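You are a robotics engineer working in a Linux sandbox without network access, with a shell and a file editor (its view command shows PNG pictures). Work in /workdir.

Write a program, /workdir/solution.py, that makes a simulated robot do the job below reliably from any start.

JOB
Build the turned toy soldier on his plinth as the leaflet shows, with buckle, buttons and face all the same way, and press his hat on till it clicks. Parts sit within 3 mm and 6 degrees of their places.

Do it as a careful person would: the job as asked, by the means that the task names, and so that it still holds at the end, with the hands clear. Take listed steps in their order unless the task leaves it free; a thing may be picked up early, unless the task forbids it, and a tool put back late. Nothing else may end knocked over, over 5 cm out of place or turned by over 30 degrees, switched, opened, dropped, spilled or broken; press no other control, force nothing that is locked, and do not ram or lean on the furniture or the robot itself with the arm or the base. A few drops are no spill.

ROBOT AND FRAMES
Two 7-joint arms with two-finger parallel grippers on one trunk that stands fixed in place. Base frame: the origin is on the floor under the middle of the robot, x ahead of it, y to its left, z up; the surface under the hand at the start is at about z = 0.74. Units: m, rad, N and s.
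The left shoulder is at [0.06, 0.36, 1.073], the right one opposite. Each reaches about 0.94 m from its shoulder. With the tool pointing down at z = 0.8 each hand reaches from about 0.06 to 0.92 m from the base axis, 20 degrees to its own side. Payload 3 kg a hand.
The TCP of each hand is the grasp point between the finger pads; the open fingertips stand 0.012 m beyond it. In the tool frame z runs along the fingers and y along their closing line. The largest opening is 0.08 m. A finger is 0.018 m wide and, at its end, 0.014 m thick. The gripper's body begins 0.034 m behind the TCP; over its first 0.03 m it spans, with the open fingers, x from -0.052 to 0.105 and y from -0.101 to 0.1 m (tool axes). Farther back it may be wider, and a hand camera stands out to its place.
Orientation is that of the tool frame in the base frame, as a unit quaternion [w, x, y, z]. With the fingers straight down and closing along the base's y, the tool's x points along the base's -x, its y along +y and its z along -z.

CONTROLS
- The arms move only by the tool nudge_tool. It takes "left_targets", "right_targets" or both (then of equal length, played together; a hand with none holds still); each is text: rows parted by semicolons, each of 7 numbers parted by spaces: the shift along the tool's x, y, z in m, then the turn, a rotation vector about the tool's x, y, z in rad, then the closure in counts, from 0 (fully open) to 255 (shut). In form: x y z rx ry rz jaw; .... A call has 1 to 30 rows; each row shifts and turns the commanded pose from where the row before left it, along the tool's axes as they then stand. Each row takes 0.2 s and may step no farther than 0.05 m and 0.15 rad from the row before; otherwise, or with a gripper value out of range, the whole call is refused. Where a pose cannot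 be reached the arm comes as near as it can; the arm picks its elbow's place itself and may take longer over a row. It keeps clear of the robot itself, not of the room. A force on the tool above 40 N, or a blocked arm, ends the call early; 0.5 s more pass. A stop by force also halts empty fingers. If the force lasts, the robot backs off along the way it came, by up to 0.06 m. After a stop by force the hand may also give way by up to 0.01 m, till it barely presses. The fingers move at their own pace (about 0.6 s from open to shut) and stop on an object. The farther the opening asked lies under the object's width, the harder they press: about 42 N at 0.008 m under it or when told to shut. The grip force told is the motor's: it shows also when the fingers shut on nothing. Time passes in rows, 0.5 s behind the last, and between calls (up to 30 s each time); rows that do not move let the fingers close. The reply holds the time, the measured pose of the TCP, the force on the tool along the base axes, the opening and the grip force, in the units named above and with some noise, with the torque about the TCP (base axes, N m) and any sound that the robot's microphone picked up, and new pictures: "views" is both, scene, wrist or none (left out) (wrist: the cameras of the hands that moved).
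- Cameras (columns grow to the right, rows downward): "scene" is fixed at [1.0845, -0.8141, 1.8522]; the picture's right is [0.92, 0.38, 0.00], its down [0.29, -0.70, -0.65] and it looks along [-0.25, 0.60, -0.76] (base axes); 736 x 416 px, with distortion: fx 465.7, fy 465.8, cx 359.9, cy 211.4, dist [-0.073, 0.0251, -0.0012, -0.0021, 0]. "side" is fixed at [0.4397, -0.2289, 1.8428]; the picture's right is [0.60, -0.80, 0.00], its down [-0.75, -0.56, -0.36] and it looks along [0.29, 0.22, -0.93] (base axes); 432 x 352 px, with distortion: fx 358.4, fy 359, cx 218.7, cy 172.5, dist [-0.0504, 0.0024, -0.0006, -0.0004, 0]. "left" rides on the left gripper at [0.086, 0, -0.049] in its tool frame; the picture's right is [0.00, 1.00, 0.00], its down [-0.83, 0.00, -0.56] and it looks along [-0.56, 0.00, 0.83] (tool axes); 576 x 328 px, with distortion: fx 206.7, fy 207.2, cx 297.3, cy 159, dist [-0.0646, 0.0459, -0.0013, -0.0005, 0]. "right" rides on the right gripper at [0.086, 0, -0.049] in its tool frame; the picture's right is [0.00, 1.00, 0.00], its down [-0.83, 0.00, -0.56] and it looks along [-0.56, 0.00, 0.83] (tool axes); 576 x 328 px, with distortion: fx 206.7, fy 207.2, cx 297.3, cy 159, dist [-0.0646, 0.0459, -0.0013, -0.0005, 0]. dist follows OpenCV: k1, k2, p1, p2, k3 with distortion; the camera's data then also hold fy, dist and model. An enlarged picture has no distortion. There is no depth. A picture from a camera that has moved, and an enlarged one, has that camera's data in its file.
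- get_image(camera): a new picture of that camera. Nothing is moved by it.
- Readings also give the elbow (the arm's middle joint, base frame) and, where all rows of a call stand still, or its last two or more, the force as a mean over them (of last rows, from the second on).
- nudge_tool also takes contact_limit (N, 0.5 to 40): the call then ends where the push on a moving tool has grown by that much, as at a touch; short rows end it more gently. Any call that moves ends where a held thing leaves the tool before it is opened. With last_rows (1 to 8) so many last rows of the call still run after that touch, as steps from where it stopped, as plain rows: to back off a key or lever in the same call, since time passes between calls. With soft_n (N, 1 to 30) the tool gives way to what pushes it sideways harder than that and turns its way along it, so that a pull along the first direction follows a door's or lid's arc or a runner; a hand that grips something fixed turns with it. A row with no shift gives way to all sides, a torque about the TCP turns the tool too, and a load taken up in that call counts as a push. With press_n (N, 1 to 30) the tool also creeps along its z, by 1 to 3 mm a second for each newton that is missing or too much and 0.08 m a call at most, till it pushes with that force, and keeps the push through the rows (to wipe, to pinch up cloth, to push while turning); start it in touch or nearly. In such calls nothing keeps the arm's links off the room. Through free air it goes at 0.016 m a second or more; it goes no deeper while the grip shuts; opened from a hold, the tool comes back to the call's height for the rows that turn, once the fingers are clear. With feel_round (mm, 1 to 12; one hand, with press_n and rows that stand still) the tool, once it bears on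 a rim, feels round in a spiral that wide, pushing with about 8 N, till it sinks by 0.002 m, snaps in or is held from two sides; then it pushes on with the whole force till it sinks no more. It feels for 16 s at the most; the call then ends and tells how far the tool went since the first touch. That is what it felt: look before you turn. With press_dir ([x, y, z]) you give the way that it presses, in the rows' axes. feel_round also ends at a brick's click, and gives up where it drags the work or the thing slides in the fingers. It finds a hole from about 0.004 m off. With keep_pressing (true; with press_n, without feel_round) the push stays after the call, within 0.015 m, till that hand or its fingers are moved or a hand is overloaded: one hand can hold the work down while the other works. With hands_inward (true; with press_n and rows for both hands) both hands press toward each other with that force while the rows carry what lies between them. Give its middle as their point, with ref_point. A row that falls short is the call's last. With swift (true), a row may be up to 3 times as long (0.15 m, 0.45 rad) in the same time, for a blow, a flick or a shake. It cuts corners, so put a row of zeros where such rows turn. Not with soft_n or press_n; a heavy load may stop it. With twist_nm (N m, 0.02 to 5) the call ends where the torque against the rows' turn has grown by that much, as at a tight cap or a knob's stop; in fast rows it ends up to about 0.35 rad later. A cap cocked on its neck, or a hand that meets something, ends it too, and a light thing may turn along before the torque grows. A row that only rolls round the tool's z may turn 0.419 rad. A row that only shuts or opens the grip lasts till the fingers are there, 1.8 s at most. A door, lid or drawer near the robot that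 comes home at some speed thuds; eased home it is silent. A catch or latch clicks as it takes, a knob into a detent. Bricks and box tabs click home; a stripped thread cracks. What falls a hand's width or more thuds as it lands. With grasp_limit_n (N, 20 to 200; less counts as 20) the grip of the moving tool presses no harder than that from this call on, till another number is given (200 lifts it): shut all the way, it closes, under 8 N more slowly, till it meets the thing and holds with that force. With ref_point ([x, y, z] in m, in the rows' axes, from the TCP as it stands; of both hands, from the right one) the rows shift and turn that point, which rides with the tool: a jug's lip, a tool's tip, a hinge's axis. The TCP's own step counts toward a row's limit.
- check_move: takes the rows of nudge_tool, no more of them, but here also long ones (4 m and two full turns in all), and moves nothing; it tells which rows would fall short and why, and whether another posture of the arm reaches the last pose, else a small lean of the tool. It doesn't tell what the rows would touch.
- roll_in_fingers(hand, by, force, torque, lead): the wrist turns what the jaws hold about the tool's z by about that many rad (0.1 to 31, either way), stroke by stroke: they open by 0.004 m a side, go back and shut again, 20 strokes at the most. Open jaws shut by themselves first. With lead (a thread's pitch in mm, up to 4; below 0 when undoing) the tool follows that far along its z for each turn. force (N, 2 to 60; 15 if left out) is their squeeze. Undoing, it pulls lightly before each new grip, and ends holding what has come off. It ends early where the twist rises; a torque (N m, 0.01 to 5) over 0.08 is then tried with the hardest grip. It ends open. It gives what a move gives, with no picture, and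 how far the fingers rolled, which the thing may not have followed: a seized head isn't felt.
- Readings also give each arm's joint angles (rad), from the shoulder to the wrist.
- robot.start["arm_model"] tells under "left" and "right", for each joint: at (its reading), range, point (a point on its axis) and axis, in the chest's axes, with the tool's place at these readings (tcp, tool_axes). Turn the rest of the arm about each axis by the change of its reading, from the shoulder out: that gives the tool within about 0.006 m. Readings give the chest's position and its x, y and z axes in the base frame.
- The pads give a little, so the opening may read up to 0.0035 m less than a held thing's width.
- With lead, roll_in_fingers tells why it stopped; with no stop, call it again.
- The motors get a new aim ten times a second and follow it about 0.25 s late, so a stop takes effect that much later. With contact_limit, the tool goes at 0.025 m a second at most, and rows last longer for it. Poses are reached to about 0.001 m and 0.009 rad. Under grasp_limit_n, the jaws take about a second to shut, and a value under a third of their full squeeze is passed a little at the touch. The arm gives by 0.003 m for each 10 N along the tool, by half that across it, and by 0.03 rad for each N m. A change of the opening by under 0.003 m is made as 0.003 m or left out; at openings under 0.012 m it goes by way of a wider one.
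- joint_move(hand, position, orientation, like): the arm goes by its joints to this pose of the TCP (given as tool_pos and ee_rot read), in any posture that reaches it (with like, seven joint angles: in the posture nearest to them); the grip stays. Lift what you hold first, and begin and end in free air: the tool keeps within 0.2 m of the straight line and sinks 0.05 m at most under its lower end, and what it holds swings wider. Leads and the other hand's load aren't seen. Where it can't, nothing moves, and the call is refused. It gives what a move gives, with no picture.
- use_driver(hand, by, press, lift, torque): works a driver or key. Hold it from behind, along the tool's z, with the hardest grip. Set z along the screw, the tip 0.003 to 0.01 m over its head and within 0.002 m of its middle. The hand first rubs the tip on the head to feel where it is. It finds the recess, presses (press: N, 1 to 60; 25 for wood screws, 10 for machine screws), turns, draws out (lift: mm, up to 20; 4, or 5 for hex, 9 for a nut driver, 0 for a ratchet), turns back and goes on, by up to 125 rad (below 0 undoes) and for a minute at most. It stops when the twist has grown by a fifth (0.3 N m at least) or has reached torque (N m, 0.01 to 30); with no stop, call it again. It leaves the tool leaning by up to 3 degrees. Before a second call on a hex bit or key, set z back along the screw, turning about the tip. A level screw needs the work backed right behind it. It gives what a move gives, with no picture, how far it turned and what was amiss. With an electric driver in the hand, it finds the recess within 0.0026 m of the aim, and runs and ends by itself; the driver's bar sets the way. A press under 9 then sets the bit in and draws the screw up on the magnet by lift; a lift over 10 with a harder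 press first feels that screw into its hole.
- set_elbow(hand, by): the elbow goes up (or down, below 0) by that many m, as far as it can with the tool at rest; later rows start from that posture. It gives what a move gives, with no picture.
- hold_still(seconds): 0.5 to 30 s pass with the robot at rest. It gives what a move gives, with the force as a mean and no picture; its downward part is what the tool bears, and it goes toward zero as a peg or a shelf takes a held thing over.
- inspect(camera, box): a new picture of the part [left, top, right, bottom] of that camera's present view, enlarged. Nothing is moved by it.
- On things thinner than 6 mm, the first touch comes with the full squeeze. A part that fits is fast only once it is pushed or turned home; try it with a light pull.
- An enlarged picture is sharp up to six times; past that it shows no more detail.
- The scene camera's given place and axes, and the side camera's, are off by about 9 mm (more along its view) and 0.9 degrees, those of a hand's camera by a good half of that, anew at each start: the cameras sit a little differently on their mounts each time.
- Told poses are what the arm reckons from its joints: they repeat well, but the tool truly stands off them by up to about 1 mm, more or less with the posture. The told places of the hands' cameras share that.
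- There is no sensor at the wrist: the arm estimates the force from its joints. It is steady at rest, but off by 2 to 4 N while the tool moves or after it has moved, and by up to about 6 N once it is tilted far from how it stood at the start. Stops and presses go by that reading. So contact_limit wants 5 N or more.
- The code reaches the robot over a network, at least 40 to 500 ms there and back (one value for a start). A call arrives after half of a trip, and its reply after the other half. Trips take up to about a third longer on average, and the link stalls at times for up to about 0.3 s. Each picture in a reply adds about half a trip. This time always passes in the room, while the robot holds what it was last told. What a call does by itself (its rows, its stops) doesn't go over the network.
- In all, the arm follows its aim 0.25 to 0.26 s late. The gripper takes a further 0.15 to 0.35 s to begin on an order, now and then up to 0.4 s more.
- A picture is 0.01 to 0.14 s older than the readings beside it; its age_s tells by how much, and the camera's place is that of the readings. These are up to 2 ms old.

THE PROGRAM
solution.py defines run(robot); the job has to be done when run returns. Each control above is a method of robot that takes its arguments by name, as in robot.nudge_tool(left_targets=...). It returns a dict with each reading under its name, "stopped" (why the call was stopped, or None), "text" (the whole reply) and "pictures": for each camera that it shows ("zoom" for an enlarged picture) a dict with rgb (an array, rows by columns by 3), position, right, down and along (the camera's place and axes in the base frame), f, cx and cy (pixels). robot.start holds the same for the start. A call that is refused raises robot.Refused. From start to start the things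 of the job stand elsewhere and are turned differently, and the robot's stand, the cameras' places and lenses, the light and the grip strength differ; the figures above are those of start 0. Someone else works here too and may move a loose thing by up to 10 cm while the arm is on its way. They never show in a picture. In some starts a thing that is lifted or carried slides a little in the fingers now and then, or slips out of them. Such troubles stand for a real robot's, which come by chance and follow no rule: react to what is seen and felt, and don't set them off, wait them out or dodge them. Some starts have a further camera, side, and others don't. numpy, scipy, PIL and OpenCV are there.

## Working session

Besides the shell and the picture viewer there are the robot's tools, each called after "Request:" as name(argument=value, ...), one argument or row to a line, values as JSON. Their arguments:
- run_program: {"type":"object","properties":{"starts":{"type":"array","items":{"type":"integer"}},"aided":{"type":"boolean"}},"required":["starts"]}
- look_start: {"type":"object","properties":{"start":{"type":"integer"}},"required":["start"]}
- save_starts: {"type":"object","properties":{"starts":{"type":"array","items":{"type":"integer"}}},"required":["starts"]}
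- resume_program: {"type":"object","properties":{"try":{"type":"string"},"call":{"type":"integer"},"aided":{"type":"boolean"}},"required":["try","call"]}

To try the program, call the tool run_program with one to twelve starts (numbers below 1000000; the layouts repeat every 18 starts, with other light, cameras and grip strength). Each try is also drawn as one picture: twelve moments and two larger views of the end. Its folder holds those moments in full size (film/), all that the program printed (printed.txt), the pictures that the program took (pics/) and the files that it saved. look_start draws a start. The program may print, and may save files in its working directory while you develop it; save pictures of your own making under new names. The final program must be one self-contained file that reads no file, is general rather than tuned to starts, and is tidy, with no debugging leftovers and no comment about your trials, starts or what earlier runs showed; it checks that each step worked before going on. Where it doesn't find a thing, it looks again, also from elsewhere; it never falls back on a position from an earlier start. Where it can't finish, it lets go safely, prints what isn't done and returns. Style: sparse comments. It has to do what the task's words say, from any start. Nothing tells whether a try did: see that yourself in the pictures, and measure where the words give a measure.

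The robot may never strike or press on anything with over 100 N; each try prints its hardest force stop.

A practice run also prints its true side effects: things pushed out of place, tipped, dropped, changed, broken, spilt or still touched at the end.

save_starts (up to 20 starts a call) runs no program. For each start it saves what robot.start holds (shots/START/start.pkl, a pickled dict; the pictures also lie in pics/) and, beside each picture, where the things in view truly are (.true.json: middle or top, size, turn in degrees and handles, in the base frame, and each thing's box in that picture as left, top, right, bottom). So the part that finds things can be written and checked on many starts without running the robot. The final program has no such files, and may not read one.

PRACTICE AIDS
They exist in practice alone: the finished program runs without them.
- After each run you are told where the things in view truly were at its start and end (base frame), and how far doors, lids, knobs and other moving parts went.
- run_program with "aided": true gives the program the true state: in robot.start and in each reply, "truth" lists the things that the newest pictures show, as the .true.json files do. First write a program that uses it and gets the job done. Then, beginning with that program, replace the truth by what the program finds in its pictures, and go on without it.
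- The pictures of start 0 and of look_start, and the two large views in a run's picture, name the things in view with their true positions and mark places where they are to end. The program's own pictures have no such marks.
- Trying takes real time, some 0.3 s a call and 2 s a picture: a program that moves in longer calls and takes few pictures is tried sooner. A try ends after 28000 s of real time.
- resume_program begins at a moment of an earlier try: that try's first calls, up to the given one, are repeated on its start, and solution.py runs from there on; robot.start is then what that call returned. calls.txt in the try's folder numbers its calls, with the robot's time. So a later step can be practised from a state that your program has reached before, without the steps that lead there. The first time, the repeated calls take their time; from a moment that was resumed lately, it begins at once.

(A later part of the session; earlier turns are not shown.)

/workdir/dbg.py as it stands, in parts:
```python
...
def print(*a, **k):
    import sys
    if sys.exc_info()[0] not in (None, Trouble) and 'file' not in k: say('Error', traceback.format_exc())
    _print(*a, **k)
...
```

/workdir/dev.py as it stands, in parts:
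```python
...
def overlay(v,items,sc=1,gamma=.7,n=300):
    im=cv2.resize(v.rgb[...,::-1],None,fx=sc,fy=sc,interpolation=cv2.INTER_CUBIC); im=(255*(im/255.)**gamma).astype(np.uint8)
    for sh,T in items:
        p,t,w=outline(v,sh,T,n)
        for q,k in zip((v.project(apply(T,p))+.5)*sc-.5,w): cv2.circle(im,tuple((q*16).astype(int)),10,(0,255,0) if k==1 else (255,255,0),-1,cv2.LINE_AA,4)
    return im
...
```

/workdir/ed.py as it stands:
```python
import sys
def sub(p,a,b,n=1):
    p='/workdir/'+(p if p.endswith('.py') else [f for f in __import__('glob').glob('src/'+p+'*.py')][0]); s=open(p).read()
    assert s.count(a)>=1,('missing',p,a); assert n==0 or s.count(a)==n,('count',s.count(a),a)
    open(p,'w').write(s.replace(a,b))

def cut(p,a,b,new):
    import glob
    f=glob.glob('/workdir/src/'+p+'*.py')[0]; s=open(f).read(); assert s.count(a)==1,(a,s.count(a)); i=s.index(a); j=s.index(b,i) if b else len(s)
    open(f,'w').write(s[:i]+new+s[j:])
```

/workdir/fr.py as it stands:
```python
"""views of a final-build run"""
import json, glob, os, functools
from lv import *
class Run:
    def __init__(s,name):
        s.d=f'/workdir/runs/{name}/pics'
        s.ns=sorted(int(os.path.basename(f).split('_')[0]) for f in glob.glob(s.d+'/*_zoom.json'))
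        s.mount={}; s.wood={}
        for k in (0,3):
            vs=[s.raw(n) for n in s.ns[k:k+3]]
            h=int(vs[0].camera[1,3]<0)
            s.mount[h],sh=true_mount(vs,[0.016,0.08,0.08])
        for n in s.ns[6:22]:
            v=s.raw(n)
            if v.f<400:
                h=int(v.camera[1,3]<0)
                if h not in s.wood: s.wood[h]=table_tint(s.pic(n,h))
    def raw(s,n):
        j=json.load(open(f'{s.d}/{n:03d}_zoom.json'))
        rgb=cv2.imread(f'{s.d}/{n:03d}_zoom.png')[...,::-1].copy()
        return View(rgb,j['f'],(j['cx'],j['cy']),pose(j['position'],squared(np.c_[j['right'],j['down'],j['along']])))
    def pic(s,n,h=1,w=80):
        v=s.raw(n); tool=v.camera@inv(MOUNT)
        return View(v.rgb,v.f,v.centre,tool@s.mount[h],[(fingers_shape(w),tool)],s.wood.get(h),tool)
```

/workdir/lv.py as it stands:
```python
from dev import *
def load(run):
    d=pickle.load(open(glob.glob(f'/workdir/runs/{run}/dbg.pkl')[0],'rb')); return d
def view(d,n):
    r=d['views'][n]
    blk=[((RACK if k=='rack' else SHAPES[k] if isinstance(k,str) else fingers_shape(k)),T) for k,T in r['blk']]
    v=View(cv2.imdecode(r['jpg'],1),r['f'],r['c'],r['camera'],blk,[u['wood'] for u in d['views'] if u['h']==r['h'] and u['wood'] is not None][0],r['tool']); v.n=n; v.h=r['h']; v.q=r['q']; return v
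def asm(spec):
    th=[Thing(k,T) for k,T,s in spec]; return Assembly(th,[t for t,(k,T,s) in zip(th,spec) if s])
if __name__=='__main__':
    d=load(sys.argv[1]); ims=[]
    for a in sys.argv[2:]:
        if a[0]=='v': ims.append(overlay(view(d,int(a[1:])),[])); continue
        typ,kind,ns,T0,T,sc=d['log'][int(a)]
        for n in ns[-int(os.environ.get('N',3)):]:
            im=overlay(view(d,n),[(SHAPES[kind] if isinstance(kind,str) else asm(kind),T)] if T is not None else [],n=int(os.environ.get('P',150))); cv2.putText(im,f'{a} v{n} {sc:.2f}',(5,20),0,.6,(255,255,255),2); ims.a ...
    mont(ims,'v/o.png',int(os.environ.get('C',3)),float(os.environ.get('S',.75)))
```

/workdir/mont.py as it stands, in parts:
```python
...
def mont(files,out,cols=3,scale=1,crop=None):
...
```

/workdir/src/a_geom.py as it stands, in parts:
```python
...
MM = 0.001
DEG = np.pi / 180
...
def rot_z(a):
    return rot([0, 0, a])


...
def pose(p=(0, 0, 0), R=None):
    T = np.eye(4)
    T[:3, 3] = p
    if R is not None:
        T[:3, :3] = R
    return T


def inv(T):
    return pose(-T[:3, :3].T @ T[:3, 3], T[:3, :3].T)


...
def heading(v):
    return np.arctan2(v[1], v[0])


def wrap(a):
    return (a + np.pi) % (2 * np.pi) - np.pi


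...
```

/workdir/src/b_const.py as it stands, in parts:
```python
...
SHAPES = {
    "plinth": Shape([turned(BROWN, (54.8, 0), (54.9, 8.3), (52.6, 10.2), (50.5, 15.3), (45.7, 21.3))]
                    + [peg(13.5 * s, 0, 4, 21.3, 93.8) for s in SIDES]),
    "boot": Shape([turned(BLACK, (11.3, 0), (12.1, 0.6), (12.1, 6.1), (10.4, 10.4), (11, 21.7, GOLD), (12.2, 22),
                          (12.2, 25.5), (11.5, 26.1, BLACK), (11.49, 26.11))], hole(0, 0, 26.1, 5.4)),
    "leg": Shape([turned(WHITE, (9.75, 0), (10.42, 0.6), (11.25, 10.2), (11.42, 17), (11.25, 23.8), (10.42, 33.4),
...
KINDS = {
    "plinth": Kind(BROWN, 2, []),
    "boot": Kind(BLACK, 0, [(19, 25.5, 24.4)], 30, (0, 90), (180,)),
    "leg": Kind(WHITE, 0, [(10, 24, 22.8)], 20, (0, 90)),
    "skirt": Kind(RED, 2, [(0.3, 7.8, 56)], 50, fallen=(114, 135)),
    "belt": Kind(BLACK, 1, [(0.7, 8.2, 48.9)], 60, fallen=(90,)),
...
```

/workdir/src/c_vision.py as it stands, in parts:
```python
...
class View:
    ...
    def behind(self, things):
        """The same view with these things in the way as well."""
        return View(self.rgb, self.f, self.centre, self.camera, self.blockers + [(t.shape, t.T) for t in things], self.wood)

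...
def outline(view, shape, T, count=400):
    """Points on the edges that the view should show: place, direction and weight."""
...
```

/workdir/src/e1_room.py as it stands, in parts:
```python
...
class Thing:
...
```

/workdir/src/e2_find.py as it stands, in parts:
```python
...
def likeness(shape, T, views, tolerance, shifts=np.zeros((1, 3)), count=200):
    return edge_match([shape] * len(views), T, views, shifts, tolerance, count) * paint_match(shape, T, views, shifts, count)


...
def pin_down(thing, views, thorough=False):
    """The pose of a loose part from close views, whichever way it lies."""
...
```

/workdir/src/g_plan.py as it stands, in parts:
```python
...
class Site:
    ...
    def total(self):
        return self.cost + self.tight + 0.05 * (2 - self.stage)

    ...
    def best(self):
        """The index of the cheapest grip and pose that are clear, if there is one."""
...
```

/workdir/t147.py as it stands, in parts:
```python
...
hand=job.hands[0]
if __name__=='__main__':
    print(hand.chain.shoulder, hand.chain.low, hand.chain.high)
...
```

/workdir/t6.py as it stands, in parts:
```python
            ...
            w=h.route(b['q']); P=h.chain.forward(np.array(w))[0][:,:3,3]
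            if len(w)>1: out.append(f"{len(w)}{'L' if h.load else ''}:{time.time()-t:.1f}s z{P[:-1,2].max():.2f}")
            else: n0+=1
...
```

```bash
cd /workdir && ls runs/*/dbg.pkl | wc -l; ls runs/*/dbg.pkl | sed 's/runs.//;s/.dbg.pkl//' | tr '\n' ' ' | cut -c1-2500; echo; cat dbg.py | head -90; grep -n "class Assembly" -B1 -A28 src/e1_room.py; cat dev.py | head -40; df -h . | tail -1
```

```text
95
013_start0 014_start0 015_start0 015_start11 016_start0 016_start11 016_start2 016_start5 017_start1 017_start10 017_start3 017_start4 017_start6 017_start7 017_start8 017_start9 019_start12 019_start13 019_start14 019_start15 019_start16 019_start17 020_start36 020_start37 020_start38 020_start39 020_start40 020_start41 020_start44 020_start46 021_start54 021_start55 021_start57 021_start59 021_start62 021_start64 023_start62 025_start57 026_start74 026_start76 026_start78 026_start79 026_start81 026_start83 026_start86 026_start87 027_start0 027_start36 029_start78 030_start78 031_start90 031_start91 031_start92 031_start93 031_start94 031_start95 031_start96 031_start97 031_start98 031_start99 032_start100 032_start101 032_start102 032_start103 032_start104 032_start105 032_start106 032_start107 032_start108 032_start109 033_start110 033_start111 033_start112 033_start113 033_start114 033_start115 033_start116 033_start117 033_start118 033_start119 038_start133 038_start8 044_start5014 044_start5028 044_start5036 044_start5045 044_start5046 044_start5049 044_start5050 044_start5075 044_start5088 044_start5094 047_start146 048_start143 048_start146 



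# ================= development only
import pickle, time, traceback
np.set_printoptions(precision=1, suppress=True, linewidth=200)
ALL = []; LOG = []; VIEWS = []; NOTE = open('log.txt', 'w'); CLOCK = [0.0]
def say(*a):
    print(f'{CLOCK[0]:6.1f}', *a, file=NOTE, flush=True)
def _wrap(owner, name, after=None, before=None):
    f = getattr(owner, name) if isinstance(owner, type) else owner[name]
    def g(*a, **k):
        if before: before(*a, **k)
        r = f(*a, **k)
        if after: after(r, *a, **k)
        return r
    setattr(owner, name, g) if isinstance(owner, type) else owner.__setitem__(name, g)
def _blk(v):
    out = []
    for sh, T in v.blockers:
        n = [k for k, s in SHAPES.items() if s is sh] or (['rack'] if sh is RACK else [round(2e3 * (abs(sh.solids[0].frame[1, 3]) - 0.007))])
        out.append((n[0], T))
    return out
def _pic(v, h, *a, **k):
    v.n = len(VIEWS); ALL[:] = ALL[-6:] + [v]; VIEWS.append(dict(jpg=cv2.imencode('.png', v.rgb)[1], f=v.f, c=v.centre, camera=v.camera, tool=v.tool, wood=v.wood, blk=_blk(v), h=h.name, q=h.q, t=CLOCK[0]))
_wrap(Hand, 'picture', _pic)
def _note(h, reply):
    h.force = np.array(reply[h.name + '_wrist_force']); CLOCK[0] = reply['clock']; r = reply['stopped']
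    if r: say('  STOP', h.name, r[:90])
    for line in reply['text'].splitlines():
        if any(w in line.lower() for w in ('click', 'thud', 'sound', 'heard', 'short')) and CLOCK[0] > 0: say('  TEXT', line[:200])
_wrap(Hand, 'note', before=_note)
def _delta(T, T0, axes=np.eye(3)): return f'd {axes.T @ (T[:3,3]-T0[:3,3])*1e3} r {axes.T @ rotvec(T[:3,:3]@T0[:3,:3].T)/DEG}'
def _meas(r, th, views, doubt, slack=0, axes=np.eye(3), *a):
    ns = [getattr(v, 'n', None) or [u.n for u in ALL if u.rgb is v.rgb][0] for v in views]
    LOG.append(('measure', th.kind if th.kind in KINDS else th.shape.spec, ns, th.T, r[0], r[1]))
    m = pose(th.shape.middle)
    say('  measure', len(LOG) - 1, th.kind, ns, f'{r[1]:.2f}', _delta(r[0] @ m, (th.T if th.kind in KINDS else np.eye(4)) @ m, axes))
QUIET = [0]
_wrap(globals(), 'measure', lambda *a, **k: QUIET[0] or _meas(*a, **k))
def _held(r, th, view, usual):
    QUIET[0] = 0; LOG.append(('held', th.kind, [view.n], th.T, r[0], r[1])); m = pose(th.shape.middle)
    say('  held', len(LOG) - 1, th.kind, [view.n], f'{r[1]:.2f}', _delta(r[0] @ m, th.T @ m, view.tool[:3, :3]))
_wrap(globals(), 'measure_held', _held, lambda *a: QUIET.__setitem__(0, 1))
class Spy:
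    def __init__(self, robot): self.robot = robot
    def __getattr__(self, n): return getattr(self.robot, n)
    def joint_move(self, **k):
        h = [h for h in JOB[0].hands if h.name == k['hand']][0]; q0 = h.q
        try: r = self.robot.joint_move(**k)
        except self.robot.Refused as e:
            say('REFUSED', str(e)[:100], k['hand'], q0.round(2).tolist(), np.round(k['like'], 2).tolist(), np.round(k['position'], 3).tolist()); raise
        q = np.array(r[k['hand'] + '_joint angles'])
        if abs(q - k['like']).max() > .12 or r['stopped']: say('  ASTRAY', k['hand'], q0.round(2).tolist(), np.round(k['like'], 2).tolist(), q.round(2).tolist(), r[k['hand'] + '_tool_pos'])
        return r
def _route(r, h, goal): len(r) > 1 and say('  route', len(r), f'{time.process_time() - CPU[0]:.1f}s', bool(h.load), [(T[:3, 3] * 1e3).round().tolist() for T in h.chain.forward(np.r_[[h.q], r])[0]])
CPU = [0]
_wrap(Hand, 'route', _route, lambda *a: CPU.__setitem__(0, time.process_time()))
_print = print
def print(*a, **k):
    import sys
    if sys.exc_info()[0] not in (None, Trouble) and 'file' not in k: say('Error', traceback.format_exc())
    _print(*a, **k)
def _pin(r, th, views, *a):
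    LOG.append(('pin', th.kind, [v.n for v in views], th.T, r.T, r.score))
    say('  pin', len(LOG) - 1, th.kind, [v.n for v in views], f'{r.score:.2f}', *((r.middle * 1e3, f'tilt {angle_between(r.T[:3,2],UP)/DEG:.1f} yaw {heading(r.T[:3,0])/DEG:.1f}') if r.T is not None else ()))
_wrap(globals(), 'pin_down', _pin)
def _glide(r, h, *goals, **k):
    if 'contact_limit' in k or 'press_n' in k :
        say('  glide', k or '', 'tcp', h.tcp[:3, 3] * 1e3, 'miss', _delta(h.tcp, goals[-1]), 'F', h.force, f'w {h.width*1e3:.1f}')
_wrap(Hand, 'glide', _glide)
def _home(r, h, goal, point=np.zeros(3)): say('  homed', (apply(h.tcp, point) - apply(goal, point)) * 1e3, 'F', h.force)
_wrap(Hand, 'home_in', _home)
def _plan(r, h, th, *a):
    say('PLAN', h.name, th.kind, None if r is None else f'cost {r.cost:.2f} rough {r.rough} w {r.grips.width*1e3:.0f} open {r.opening*1e3:.0f} toolz {(th.T@r.take)[:3,2].round(2).tolist()} -> {(r.end@r.grip)[:3,2].round(2).tolist()} end {r.end[:3,3]*1e3}')
_wrap(globals(), 'plan_step', _plan); _wrap(globals(), 'plan_shift', _plan)
for _n in [n for n in vars(Job) if not n.startswith('_') and n not in ('use', 'built', 'loose', 'seat', 'shift_stack', 'stack', 'nearest_hand', 'builder', 'over_seat', 'close_in', 'lift', 'keep_to', 'locate_stack', 'check_hold', 'build', 'height', 'lower')]:
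    _wrap(Job, _n, before=lambda *a, _n=_n, **k: say(_n, *[x.kind for x in a if hasattr(x, 'kind')]))
def _stock(r, job, *a):
    say('  wall', job.room.wall, *[f'\n      {t.kind} {t.score:.2f} {t.middle*1e3} tilt {angle_between(t.T[:3,2],UP)/DEG:.0f}' for t in job.room.things if not t.built or t.kind == 'plinth'])
_wrap(Job, 'take_stock', _stock)
JOB = []
def _asm(r, a, things, shown): a.spec = [(t.kind, t.T.copy(), t in shown) for t in things]
_wrap(Assembly, '__init__', _asm)
_wrap(globals(), 'seat_error', lambda r, th, seat: say(f'  seat error {th.kind} {r[0]*1e3:.1f} {r[1]*1e3:.1f} {r[2]/DEG:.1f}') if r[0] < .02 else 0)
_wrap(globals(), 'plan_onward', lambda r, h, *a: say('ONWARD', r and (r.cost, r.end[:3, 3] * 1e3)))
def _open(r, h, w, **k): say(f'  open {w*1e3:.0f} -> {h.width*1e3:.1f}') if w < .079 else 0
_wrap(Hand, 'open_to', _open)
_wrap(Job, '__init__', lambda r, j, robot: JOB.append(j))
def _trouble(self, *a):
    say('TROUBLE', *a); Exception.__init__(self, *a)
19-
20:class Assembly:
21-    """Several things as one shape, in the base frame. Only those that are shown have an outline."""
22-
23-    def __init__(self, things, shown):
24-        self.parts = [(t.shape, inv(t.T), t.middle) for t in things]
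25-        self.edges = np.concatenate([np.c_[apply(t.T, e[:, :3]), apply(t.T, e[:, 3:6]), e[:, 6:9] @ t.T[:3, :3].T,
26-                                           e[:, 9:12] @ t.T[:3, :3].T, e[:, 12]] for t in shown for e in [t.shape.edges]])
27-        self.spots = np.concatenate([np.c_[apply(t.T, s[:, :3]), s[:, 3:6] @ t.T[:3, :3].T, s[:, 6:]]
28-                                     for t in shown for s in [t.shape.spots]])
29-        self.middle = np.mean([t.middle for t in shown], axis=0)
30-        self.size = max(np.linalg.norm(t.middle - self.middle) + t.shape.size for t in things)
31-
32-    def distance(self, points):
33-        out = np.ones(len(points))
34-        for shape, back, middle in self.parts:
35-            d = np.linalg.norm(points - middle, axis=1) - shape.size
36-            if (d < 0.003).any():
37-                d[d < 0.003] = shape.distance(apply(back, points[d < 0.003]))
38-            out = np.minimum(out, d)
39-        return out
40-
41-
42-def as_one(things, shown=None):
43-    return Thing("soldier", np.eye(4), shape=Assembly(things, shown or things))
44-
45-
46-def finger_solids(width):
47-    w = width / 2 / MM
48-    return [box((-x, min(s * (w + a), s * (w + b)), z0), (x, max(s * (w + a), s * (w + b)), z1), paint)
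import pickle,sys,glob,json,os,time,re
for _f in sorted(glob.glob('/workdir/src/*.py')): exec(compile(open(_f).read(),_f,'exec'))
from mont import mont
np.set_printoptions(precision=2,suppress=True,linewidth=170)
KIND={'dowelled plinth':'plinth','boot':'boot','trouser leg':'leg','coat skirt':'skirt','belt':'belt','buttoned chest':'chest','shoulder yoke':'yoke','arm':'arm','painted head':'head','hat brim':'brim','tall hat':'hat','plume':'plume','soldier head board':'head board','soldier body board':'body board'}
def truth(s):
    seen={}
    for f in glob.glob(f'/workdir/shots/{s%18}/pics/*.true.json'):
        for t in json.load(open(f))['things']: seen[(t['name'],tuple(t['centre']))]=dict(t,kind=KIND[t['name']])
    return list(seen.values())
def truepose(t):
    R=rot_z(t['yaw']*DEG)@rot_x(t['tilt']*DEG); return pose(np.array(t['centre'])-R@[0,0,t['size'][2]/2],R)
def overlay(v,items,sc=1,gamma=.7,n=300):
    im=cv2.resize(v.rgb[...,::-1],None,fx=sc,fy=sc,interpolation=cv2.INTER_CUBIC); im=(255*(im/255.)**gamma).astype(np.uint8)
    for sh,T in items:
        p,t,w=outline(v,sh,T,n)
        for q,k in zip((v.project(apply(T,p))+.5)*sc-.5,w): cv2.circle(im,tuple((q*16).astype(int)),10,(0,255,0) if k==1 else (255,255,0),-1,cv2.LINE_AA,4)
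    return im
SURV={int(d.split('start')[-1]):d for d in glob.glob('/workdir/runs/01[12]_start*') if os.path.exists(d+'/data.pkl')}
def survey_views(s):
    L=pickle.load(open(SURV[s]+'/data.pkl','rb')); M=pickle.load(open('/workdir/mounts.pkl','rb'))[s]; out=[]
    for l in L:
        if l['tag']!='finger':
            v=View(l['rgb'],l['f'],l['c'],l['tool']@M[l['h']],[(fingers_shape(80),l['tool'])]); v.tag=l['tag']; v.h=l['h']; v.tool=l['tool']; out.append(v)
    for h in('left','right'):
        w=table_tint([v for v in out if v.h==h and v.tag=='wide'][0])
        for v in out:
            if v.h==h: v.wood=w
    return out
/dev/vda        252G   14G   68G  18% /
```

```bash
cd /workdir && mkdir -p bak/src050 && cp src/*.py bak/src050/ && cat > /tmp/e.py <<'E'
from ed import sub
sub('a_geom','import contextlib\n','import contextlib\nimport copy\n')
sub('a_geom','''        return points[np.unique(np.round(points / 0.004), axis=0, return_index=True)[1]]
''','''        return points[np.unique(np.round(points / 0.004), axis=0, return_index=True)[1]]

    @cached_property
    def features(self):
        """The same shape with only those edges that show how it is turned about its axis."""
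        shape, ends = copy.copy(self), self.edges[:, :6].reshape(-1, 2, 3)
        place = np.round(np.c_[np.hypot(ends[..., 0], ends[..., 1]), ends[..., 2]], 7)
        _, group, members = np.unique(place, axis=0, return_inverse=True, return_counts=True)
        shape.edges = self.edges[members[group] < 24]
        return shape
''')
sub('c_vision','''def outline(view, shape, T, count=400):
    """Points on the edges that the view should show: place, direction and weight."""''','''def outline(view, shape, T, count=None):
    """Points on the edges that the view should show, so many or one for each millimetre: place, direction and weight."""''')
sub('c_vision','''    total = np.cumsum(length)
    at =''','''    total = np.cumsum(length)
    count = count or int(total[-1] / MM) + 1
    at =''')
sub('c_vision','''def edge_match(shapes, T, views, shifts, tolerance, count=90):
    """How well the outline agrees with the pictures' edges after each of the shifts."""
    found''','''def edges_found(shapes, T, views, shifts, tolerance, count=None):
    """How much of the outline lies on the pictures' edges after each of the shifts, and how much there is of it."""
    found''')
sub('c_vision','''            wanted += weight.sum()
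    return found / wanted


def paint_match''','''            wanted += weight.sum()
    return found, wanted


def edge_match(shapes, T, views, shifts, tolerance, count=90):
    return np.divide(*edges_found(shapes, T, views, shifts, tolerance, count))


def paint_match''')
E
python3 - < /tmp/e.py && grep -n "outline(" src/*.py && cat > t_spin.py <<'E'
from fr import *
for k in ('belt','chest','head','skirt','plinth'): print(k,len(SHAPES[k].edges),len(SHAPES[k].features.edges))
A=np.arange(0,360,3)
def curve(kind,T,vs,tol):
    sh=SHAPES[kind].features
    return np.array([[x if np.isscalar(x) else x[0] for x in edges_found([sh]*len(vs),T@pose(R=rot_z(a*DEG)),vs,np.zeros((1,3)),tol)] for a in A])
if __name__=='__main__':
    out=[]
    runs=sorted(os.path.basename(os.path.dirname(p)) for p in glob.glob('runs/0[34]*/dbg.pkl'))[int(sys.argv[1])::2]
    for run in runs:
        d=load(run); L=d['log']
        for i,(typ,kind,ns,T0,T,sc) in enumerate(L):
            if typ=='pin' and kind in ('belt','chest','head') and len(ns)==3 and T is not None and sc>0.25:
                t=time.time()
                out.append((run,i,kind,T,sc,[curve(kind,T,[view(d,n)],0.6*MM) for n in ns]))
        print(run,len(out),f'{time.time()-t:.1f}',flush=True)
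    pickle.dump(out,open(f'spin{sys.argv[1]}.pkl','wb'))
E
(OMP_NUM_THREADS=1 python3 t_spin.py 0 > /tmp/s0.txt 2>&1 &  OMP_NUM_THREADS=1 python3 t_spin.py 1 > /tmp/s1.txt 2>&1; wait); head -7 /tmp/s0.txt; tail -n 2 /tmp/s0.txt /tmp/s1.txt
```

```text
src/c_vision.py:97:def outline(view, shape, T, count=None):
src/c_vision.py:150:        points, ways, weight = outline(view, shape, T, count)
src/c_vision.py:196:            points, ways, weight = outline(view, shape, at, 300 if len(shape.edges) < 3000 else 800)
src/h_job.py:17:    return len(outline(view, thing.shape, thing.T, 200)[0]) > 30
belt 444 108
chest 1584 1056
head 776 224
skirt 672 336
plinth 672 240
Traceback (most recent call last):
  File "/workdir/t_spin.py", line 16, in <module>
==> /tmp/s0.txt <==
                                      ^
NameError: name 't' is not defined

==> /tmp/s1.txt <==
047_start146 76 1.2
048_start146 79 1.2
```

```bash
cd /workdir && sed -i "s/^    out=\[\]/    out=[]; t=0/" t_spin.py && OMP_NUM_THREADS=1 python3 t_spin.py 0 | tail -1; cat > t_spin2.py <<'E'
from t_spin import *
D=pickle.load(open('spin0.pkl','rb'))+pickle.load(open('spin1.pkl','rb'))
far=(A>20)&(A<340)
for c in (0.3,0.4,0.5):
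  for kind in ('belt','chest','head'):
    m=[]
    for run,i,k,T,sc,cs in D:
        if k==kind:
            x=sum(cs); e=x[:,0]-c*x[:,1]
            m.append((e[[0,1,-1]].max(),e[far].max(),min(e[[0]].max(),e[[1,-1]].max()),(x[:,0]/x[:,1])[[0,1,-1]].max(),run,i))
    a=np.array([x[:4] for x in m])
    print(c,kind,len(a),'true',np.percentile(a[:,0],[0,10,50]),'far',np.percentile(a[:,1],[50,90,100]),'margin',np.percentile(a[:,0]-a[:,1],[0,10,50]),'off-grid',np.percentile(a[:,2]-a[:,1],[0,10,50]),'share',np.percentile(a[:,3],[0,50]),m[np.argmin(a[:,0]-a[:,1])][4:])
r=Run('050_start163')
vs=[r.pic(n) for n in (814,818,821)]
for k in (1,2,3):
    x=curve('head',pose((0.647,-0.251,0.749)) if 0 else pin_down(Thing('head',pose((0.647,-0.251,0.749),rot_z(-1))),vs[:k]).T,vs[:k],0.6*MM); e=x[:,0]-.4*x[:,1]; print(k,A[e.argmax()],e.max(),e[abs(wrap((A-A[e.argmax()])*DEG))>.35].max())
E
python3 t_spin2.py
```

```text
048_start143 71 1.3
belt 444 108
chest 1584 1056
head 776 224
skirt 672 336
plinth 672 240
0.3 belt 50 true [146.5  148.42 154.58] far [ 89.99  96.67 108.67] margin [46.22 52.75 64.53] off-grid [33.16 39.98 49.17] share [0.94 0.96] ('033_start117', 67)
0.3 chest 54 true [ 14.07  34.27 226.24] far [127.61 144.31 156.35] margin [-39.99   1.15  88.1 ] off-grid [-40.1   -3.82  73.13] share [0.42 0.89] ('031_start98', 137)
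0.3 head 46 true [-0.   69.23 88.27] far [35.22 43.52 50.56] margin [-24.24  34.71  54.05] off-grid [-24.24  26.63  41.43] share [0.   0.88] ('033_start119', 145)
0.4 belt 50 true [124.35 125.49 131.14] far [71.08 76.32 88.32] margin [43.12 50.7  59.97] off-grid [30.06 37.56 45.56] share [0.94 0.96] ('033_start117', 67)
0.4 chest 54 true [  2.52  22.32 188.47] far [102.55 114.69 126.4 ] margin [-33.54   4.57  83.78] off-grid [-33.9    1.15  65.72] share [0.42 0.89] ('031_start98', 137)
0.4 head 46 true [-0.   56.13 73.22] far [19.45 28.71 31.97] margin [-13.86  36.49  54.03] off-grid [-13.86  28.6   43.3 ] share [0.   0.88] ('033_start119', 145)
0.5 belt 50 true [101.99 102.67 107.68] far [51.32 56.11 67.97] margin [40.02 48.64 56.38] off-grid [26.96 35.48 41.58] share [0.94 0.96] ('033_start117', 67)
0.5 chest 54 true [ -9.03  10.39 150.69] far [71.52 86.79 96.49] margin [-27.09   8.34  80.82] off-grid [-27.7    4.83  64.97] share [0.42 0.89] ('031_start98', 137)
0.5 head 46 true [-0.   43.03 58.15] far [ 6.18 12.4  15.34] margin [-9.68 38.89 52.91] off-grid [-9.68 29.63 41.36] share [0.   0.88] ('033_start119', 145)
1 0 40.467333983974996 13.42831802328164
2 0 43.679553222256246 21.396483873920985
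3 141 86.44448852499063 25.367729925709313
```

```bash
cd /workdir && cat > t_spin3.py <<'E'
from t_spin import *
D=pickle.load(open('spin0.pkl','rb'))+pickle.load(open('spin1.pkl','rb'))
far=(A>20)&(A<340); ims=[]
for run,i,k,T,sc,cs in D:
    x=sum(cs); e=x[:,0]-.5*x[:,1]; m=e[[0,1,-1]].max()-e[far].max()
    if m<28:
        print(run,i,k,f'{sc:.2f} tiltz {T[2,2]:.2f} true {e[[0,1,-1]].max():.0f} far {e[far].max():.0f} at {A[far][e[far].argmax()]}  wanted',[round(c[0,1]) for c in cs])
        if m<12:
            d=load(run); ims+=[overlay(view(d,n),[(SHAPES[k],T)],gamma=.6,n=150) for n in d['log'][i][2]]
mont(ims[:24],'v/o.png',6,.45)
E
python3 t_spin3.py | tail -n +6
```

```text
032_start101 137 head 0.66 tiltz 0.92 true 31 far 7 at 21  wanted [0, 41, 49]
033_start119 137 head 0.65 tiltz 0.92 true 31 far 4 at 48  wanted [0, 42, 48]
033_start119 145 head 0.56 tiltz 0.00 true -0 far 10 at 297  wanted [0, 0, 0]
031_start98 108 chest 0.34 tiltz -0.96 true 9 far 4 at 42  wanted [8, 108, 5]
031_start98 117 chest 0.29 tiltz -0.96 true 24 far 15 at 330  wanted [0, 91, 89]
031_start98 123 chest 0.36 tiltz -0.97 true 13 far 4 at 39  wanted [7, 109, 3]
031_start98 129 chest 0.31 tiltz -0.96 true 3 far -5 at 51  wanted [4, 115, 10]
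031_start98 137 chest 0.29 tiltz -0.96 true -9 far 18 at 309  wanted [0, 104, 14]
031_start98 143 chest 0.35 tiltz -0.96 true 3 far 10 at 318  wanted [0, 71, 48]
031_start98 149 chest 0.34 tiltz -0.97 true 9 far 8 at 42  wanted [4, 111, 5]
031_start98 155 chest 0.35 tiltz -0.96 true -0 far 12 at 318  wanted [0, 57, 53]
032_start100 83 chest 0.69 tiltz 0.94 true 89 far 68 at 180  wanted [67, 72, 76]
```

View /workdir/v/o.png

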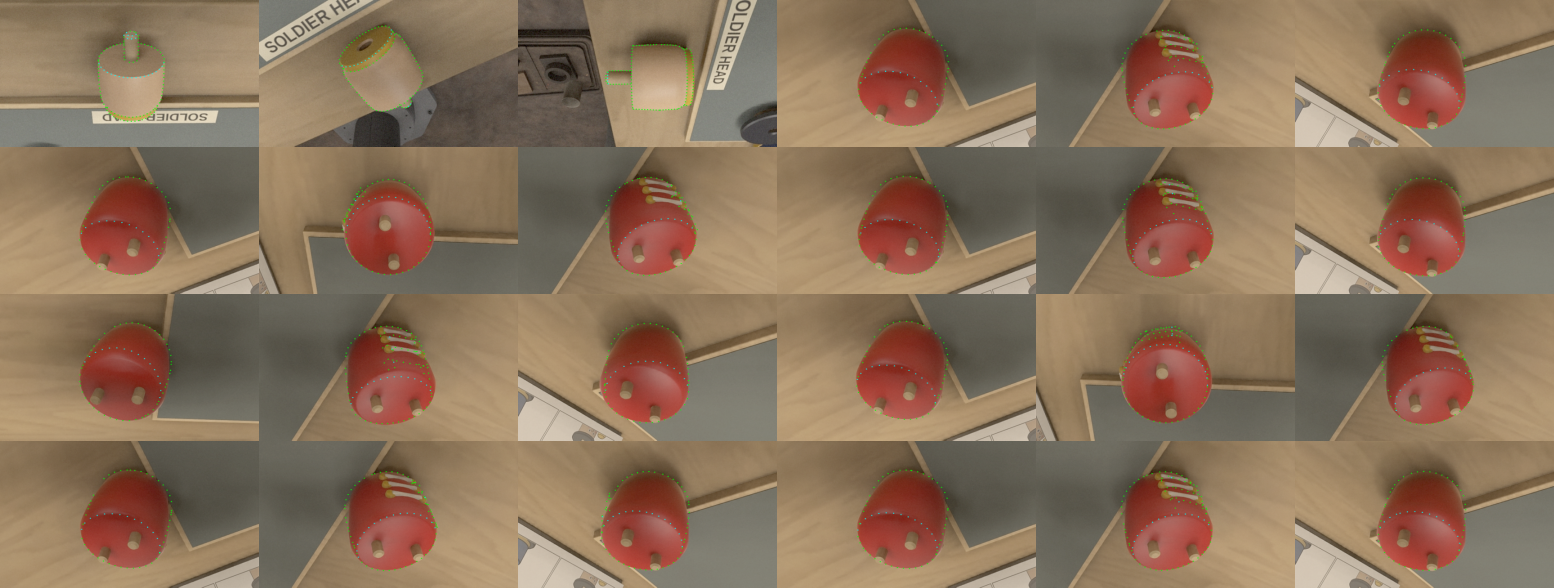

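```bash
cd /workdir && cat > /tmp/e.py <<'E'
from ed import sub
sub('e2_find','''def best_spin(kind, T, views, tolerance):
    """The part turned about its own axis to where it looks as in the pictures."""
    if not KINDS[kind].fold or kind == "yoke":
        return T
    turns = [T @ pose(R=rot_z(a * DEG)) for a in np.arange(0, 360 / KINDS[kind].fold, 10)]
    return max(turns, key=lambda t: likeness(SHAPES[kind], t, views, tolerance)[0])
''','''def evidence(kind, T, views):
    """By how many millimetres the outline of the part's features that the views show exceeds what they lack."""
    found, wanted = edges_found([SHAPES[kind].features] * len(views), T, views, np.zeros((1, 3)), 0.6 * MM)
    return 2 * found[0] - wanted


def front_shows(thing, views):
    """Whether buckle, buttons or face are seen where the thing's pose has them."""
    front, back = (evidence(thing.kind, thing.T @ pose(R=rot_z(a)), views) for a in (0, np.pi))
    return front > max(back, 0) + 15


def best_spin(kind, T, views, close=True):
    """The part turned about its own axis to where it looks as in the pictures."""
    if not KINDS[kind].fold or kind == "yoke":
        return T
    turns = [T @ pose(R=rot_z(a * DEG)) for a in np.arange(0, 360 / KINDS[kind].fold, 3 if close else 10)]
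    return max(turns, key=lambda t: evidence(kind, t, views) if close else likeness(SHAPES[kind], t, views, 1.2 * MM)[0])
''')
sub('e2_find','best_spin(kind, T, views, 1.2 * MM)','best_spin(kind, T, views, close=False)')
sub('e2_find','best_spin(thing.kind, T, views, 0.6 * MM)','best_spin(thing.kind, T, views)')
E
python3 - < /tmp/e.py && cat > t_front.py <<'E'
from fr import *
out=[]
runs=sorted(os.path.basename(os.path.dirname(p)) for p in glob.glob('runs/0[34]*/dbg.pkl'))[int(sys.argv[1])::2]
def ev(kind,T,vs): return [evidence(kind,T@pose(R=rot_z(a)),vs) for a in (0,np.pi)]
for run in runs:
    d=load(run); L=d['log']; ctx=None; stack=None; best={}
    for line in open(f'runs/{run}/log.txt'):
        w=line.split()
        if len(w)<2: continue
        if w[1] in('check_seat','face_error','study','grasp','build_in','regain'): ctx=w[1]; key=w[0]
        if w[1]=='pin' and ctx=='study':
            typ,kind,ns,T0,T,sc=L[int(w[2])]
            if kind in('belt','chest','head') and len(ns)==3 and T is not None and sc>.25: best[('study',kind,key)]=(sc,int(w[2]),T,ns[-1:],[])
        if w[1]=='measure' and ctx in('check_seat','face_error'):
            typ,kind,ns,T0,T,sc=L[int(w[2])]
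            if not isinstance(kind,str): stack=[Thing(k,T@X) for k,X,s in kind]
            elif kind in('belt','chest','head') and sc>best.get((ctx,kind,key),(0,))[0]:
                best[(ctx,kind,key)]=(sc,int(w[2]),T,ns,[t for t in stack if t.kind!=kind])
    for (ctx,kind,key),(sc,i,T,ns,st) in best.items():
        vs=[view(d,n).behind(st) for n in ns]
        B=best_spin(kind,T,vs) if ctx!='study' else T
        out.append((run,i,ctx,kind,sc,*ev(kind,T,vs),heading((inv(T)@B)[:3,0])/DEG,ev(kind,T@pose(R=rot_z(np.pi)),vs),ev(kind,T@pose(R=rot_z(2.4)),vs),ev(kind,T@pose(R=rot_z(.6)),vs)))
pickle.dump(out,open(f'front{sys.argv[1]}.pkl','wb'))
E
(OMP_NUM_THREADS=1 python3 t_front.py 0 &  OMP_NUM_THREADS=1 python3 t_front.py 1; wait); cat > t_front2.py <<'E'
import pickle,numpy as np
np.set_printoptions(precision=0,suppress=True)
D=pickle.load(open('front0.pkl','rb'))+pickle.load(open('front1.pkl','rb'))
for ctx in('study','check_seat','face_error'):
    for kind in('belt','chest','head'):
        R=[r for r in D if r[2]==ctx and r[3]==kind]
        if not R: continue
        m=np.array([r[5]-max(r[6],0) for r in R]); w=np.array([max(x[0]-max(x[1],0) for x in r[8:]) for r in R])
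        print(ctx,kind,len(R),'true margin',np.percentile(m,[0,5,10,50]),'wrong margin',np.percentile(w,[50,95,100]),'spin off',np.abs([r[7] for r in R]).max().round())
        for r,x in zip(R,m):
            if x<22 or abs(r[7])>5: print('     ',r[0],r[1],f'{r[4]:.2f} {r[5]:.0f} {r[6]:.0f} spin {r[7]:.0f}')
E
python3 t_front2.py
```

```text
study belt 50 true margin [33. 36. 38. 42.] wrong margin [-12.  14.  17.] spin off 0.0
study chest 54 true margin [-19.  -1.   3.  54.] wrong margin [-25.  -4.   5.] spin off 0.0
      031_start91 89 0.70 56 46 spin -0
      032_start109 89 0.71 76 57 spin -0
      044_start5094 82 0.77 65 62 spin 0
      031_start90 91 0.75 63 58 spin -0
      031_start98 108 0.34 3 -45 spin -0
      031_start98 117 0.29 20 -19 spin 0
      031_start98 123 0.36 3 -44 spin -0
      031_start98 129 0.31 1 -53 spin -0
      031_start98 137 0.29 4 -35 spin 0
      031_start98 143 0.35 -12 -6 spin -0
      031_start98 149 0.34 2 -37 spin 0
      031_start98 155 0.35 -19 -8 spin -0
      032_start100 83 0.69 63 58 spin -0
      032_start108 101 0.73 56 61 spin -0
      033_start118 83 0.68 59 52 spin 0
      044_start5014 81 0.69 62 52 spin -0
      044_start5050 87 0.61 56 45 spin 0
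study head 45 true margin [-0. 24. 28. 68.] wrong margin [-0.  9. 11.] spin off 0.0
      032_start101 137 0.66 28 7 spin 0
      033_start119 145 0.56 -0 -81 spin 0
check_seat belt 57 true margin [-26. -24. -23.  45.] wrong margin [-10.  12.  15.] spin off 174.0
      032_start106 75 0.13 -23 -4 spin -174
      032_start106 79 0.18 -26 -16 spin 132
      032_start106 83 0.19 -23 -16 spin 135
      032_start106 87 0.19 -23 -18 spin 60
      032_start106 91 0.17 -23 -15 spin 135
      032_start106 95 0.20 -23 -16 spin 60
      032_start106 99 0.18 -25 -17 spin 135
      032_start106 103 0.18 -23 -15 spin 132
      032_start106 107 0.20 -25 -17 spin 132
      032_start106 111 0.19 -24 -16 spin 132
      032_start106 115 0.19 -22 -13 spin 135
      032_start106 119 0.17 -22 -16 spin 135
      032_start106 123 0.16 -23 -14 spin 132
check_seat chest 44 true margin [-172.   80.   84.  100.] wrong margin [-40. -25. -14.] spin off 123.0
      047_start146 87 0.12 -172 -84 spin 123
check_seat head 44 true margin [-54.  16.  65.  73.] wrong margin [ 9. 25. 32.] spin off 108.0
      031_start91 168 0.68 -23 -0 spin 15
      033_start117 160 0.71 7 -0 spin 6
      048_start143 145 0.16 -54 -0 spin 108
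```

```bash
cd /workdir && grep -c face_ runs/0[34]*/log.txt | grep -v ":0"; grep -A8 "face_front" runs/048_start146/log.txt | head -24 | cut -c1-150; cat t_face*.py 2>/dev/null | head -30; ls runs | cut -c1-3 | uniq -c | tail -18 | tr '\n' ' '
```

```text
runs/031_start90/log.txt:3
runs/031_start91/log.txt:3
runs/031_start92/log.txt:2
runs/031_start93/log.txt:2
runs/031_start94/log.txt:2
runs/031_start95/log.txt:2
runs/031_start96/log.txt:2
runs/031_start97/log.txt:2
runs/031_start98/log.txt:2
runs/031_start99/log.txt:3
runs/032_start100/log.txt:2
runs/032_start101/log.txt:2
runs/032_start102/log.txt:3
runs/032_start103/log.txt:4
runs/032_start104/log.txt:2
runs/032_start105/log.txt:2
runs/032_start107/log.txt:2
runs/032_start108/log.txt:4
runs/032_start109/log.txt:2
runs/033_start110/log.txt:2
runs/033_start111/log.txt:2
runs/033_start112/log.txt:2
runs/033_start113/log.txt:2
runs/033_start114/log.txt:2
runs/033_start115/log.txt:3
runs/033_start116/log.txt:2
runs/033_start117/log.txt:3
runs/033_start118/log.txt:2
runs/033_start119/log.txt:2
runs/038_start133/log.txt:2
runs/038_start8/log.txt:2
runs/044_start5014/log.txt:2
runs/044_start5028/log.txt:2
runs/044_start5036/log.txt:2
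runs/044_start5045/log.txt:3
runs/044_start5046/log.txt:2
runs/044_start5049/log.txt:2
runs/044_start5050/log.txt:2
runs/044_start5075/log.txt:2
runs/044_start5088/log.txt:2
runs/044_start5094/log.txt:3
runs/048_start143/log.txt:2
runs/048_start146/log.txt:2
1332.9 face_front
1332.9 face_error
1337.4   measure 199 soldier [237, 238] 0.56 d [0.5 0.6 0. ] r [ 0.1 -0.  -0.2]
1337.4   spin 200 belt -0.5 share 0.70 yaw -91.2
1337.4   spin 201 chest -0.1 share 0.74 yaw -90.7
1337.4   spin 202 head -1.3 share 0.78 yaw -91.9
1337.4   FACE -1.0
1337.4 study plume
1337.4   route 2 0.2s False [[677.0, -23.0, 1008.0], [706.0, -145.0, 1026.0], [750.0, -329.0, 853.0]]
      8 026       2 027       1 029       1 030      10 031      10 032      10 033      10 034       8 035       4 037       2 038      10 044       1 045      10 046       1 047       2 048      10 049      10 050 
```

```bash
cd /workdir && sed -n '90,130p' dbg.py | cut -c1-220; python3 - <<'E'
s=open('t_front.py').read()
s=s.replace("if w[1]=='measure' and ctx in('check_seat','face_error'):","if w[1] in('measure','spin') and ctx=='face_error':").replace("if w[1]=='pin' and","if 0 and")
s=s.replace("front{sys","face{sys")
open('t_face9.py','w').write(s)
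open('t_face92.py','w').write(open('t_front2.py').read().replace("'front","'face"))
E
(OMP_NUM_THREADS=1 python3 t_face9.py 0 &  OMP_NUM_THREADS=1 python3 t_face9.py 1; wait); python3 t_face92.py
```

```text
    say('TROUBLE', *a); Exception.__init__(self, *a)
Trouble.__init__ = _trouble
_run = run
def run(robot):
    t0 = time.time(); c0 = time.process_time()
    try:
        _run(Spy(robot))
    except Exception:
        say(traceback.format_exc()); print(traceback.format_exc()[-300:])
    finally:
        print(f'done {JOB[0].done} clock {CLOCK[0]:.0f} real {time.time()-t0:.0f} cpu {time.process_time()-c0:.0f} views {len(VIEWS)}')
        pickle.dump(dict(log=LOG, views=VIEWS, things=[(t.kind, t.T, t.built, t.berth) for t in JOB[0].room.things], mounts=[h.mount for h in JOB[0].hands]), open('dbg.pkl', 'wb'))
_wrap(globals(), 'measure_spin', lambda r, th, v: (QUIET.__setitem__(0, 0), LOG.append(('spin', th.kind, [[u.n for u in ALL if u.rgb is v[0].rgb][0]], th.T, th.T @ pose(R=rot_z(r[0])), r[1])), say(f'  spin {len(LOG) - 1}
_wrap(Job, 'face_error', lambda r, *a: say(f'  FACE {r/DEG:.1f}'))
_wrap(globals(), 'refitted', lambda r, th, v: say(f'  refit {th.kind} {len(v)} {r.score:.2f}', _delta(r.T, th.T)) if len(v) < 6 else 0)
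face_error belt 51 true margin [26. 36. 38. 43.] wrong margin [-0.  9. 15.] spin off 3.0
face_error chest 51 true margin [74. 78. 81. 88.] wrong margin [-0. 21. 32.] spin off 3.0
face_error head 51 true margin [56. 61. 63. 70.] wrong margin [10. 28. 36.] spin off 3.0
```

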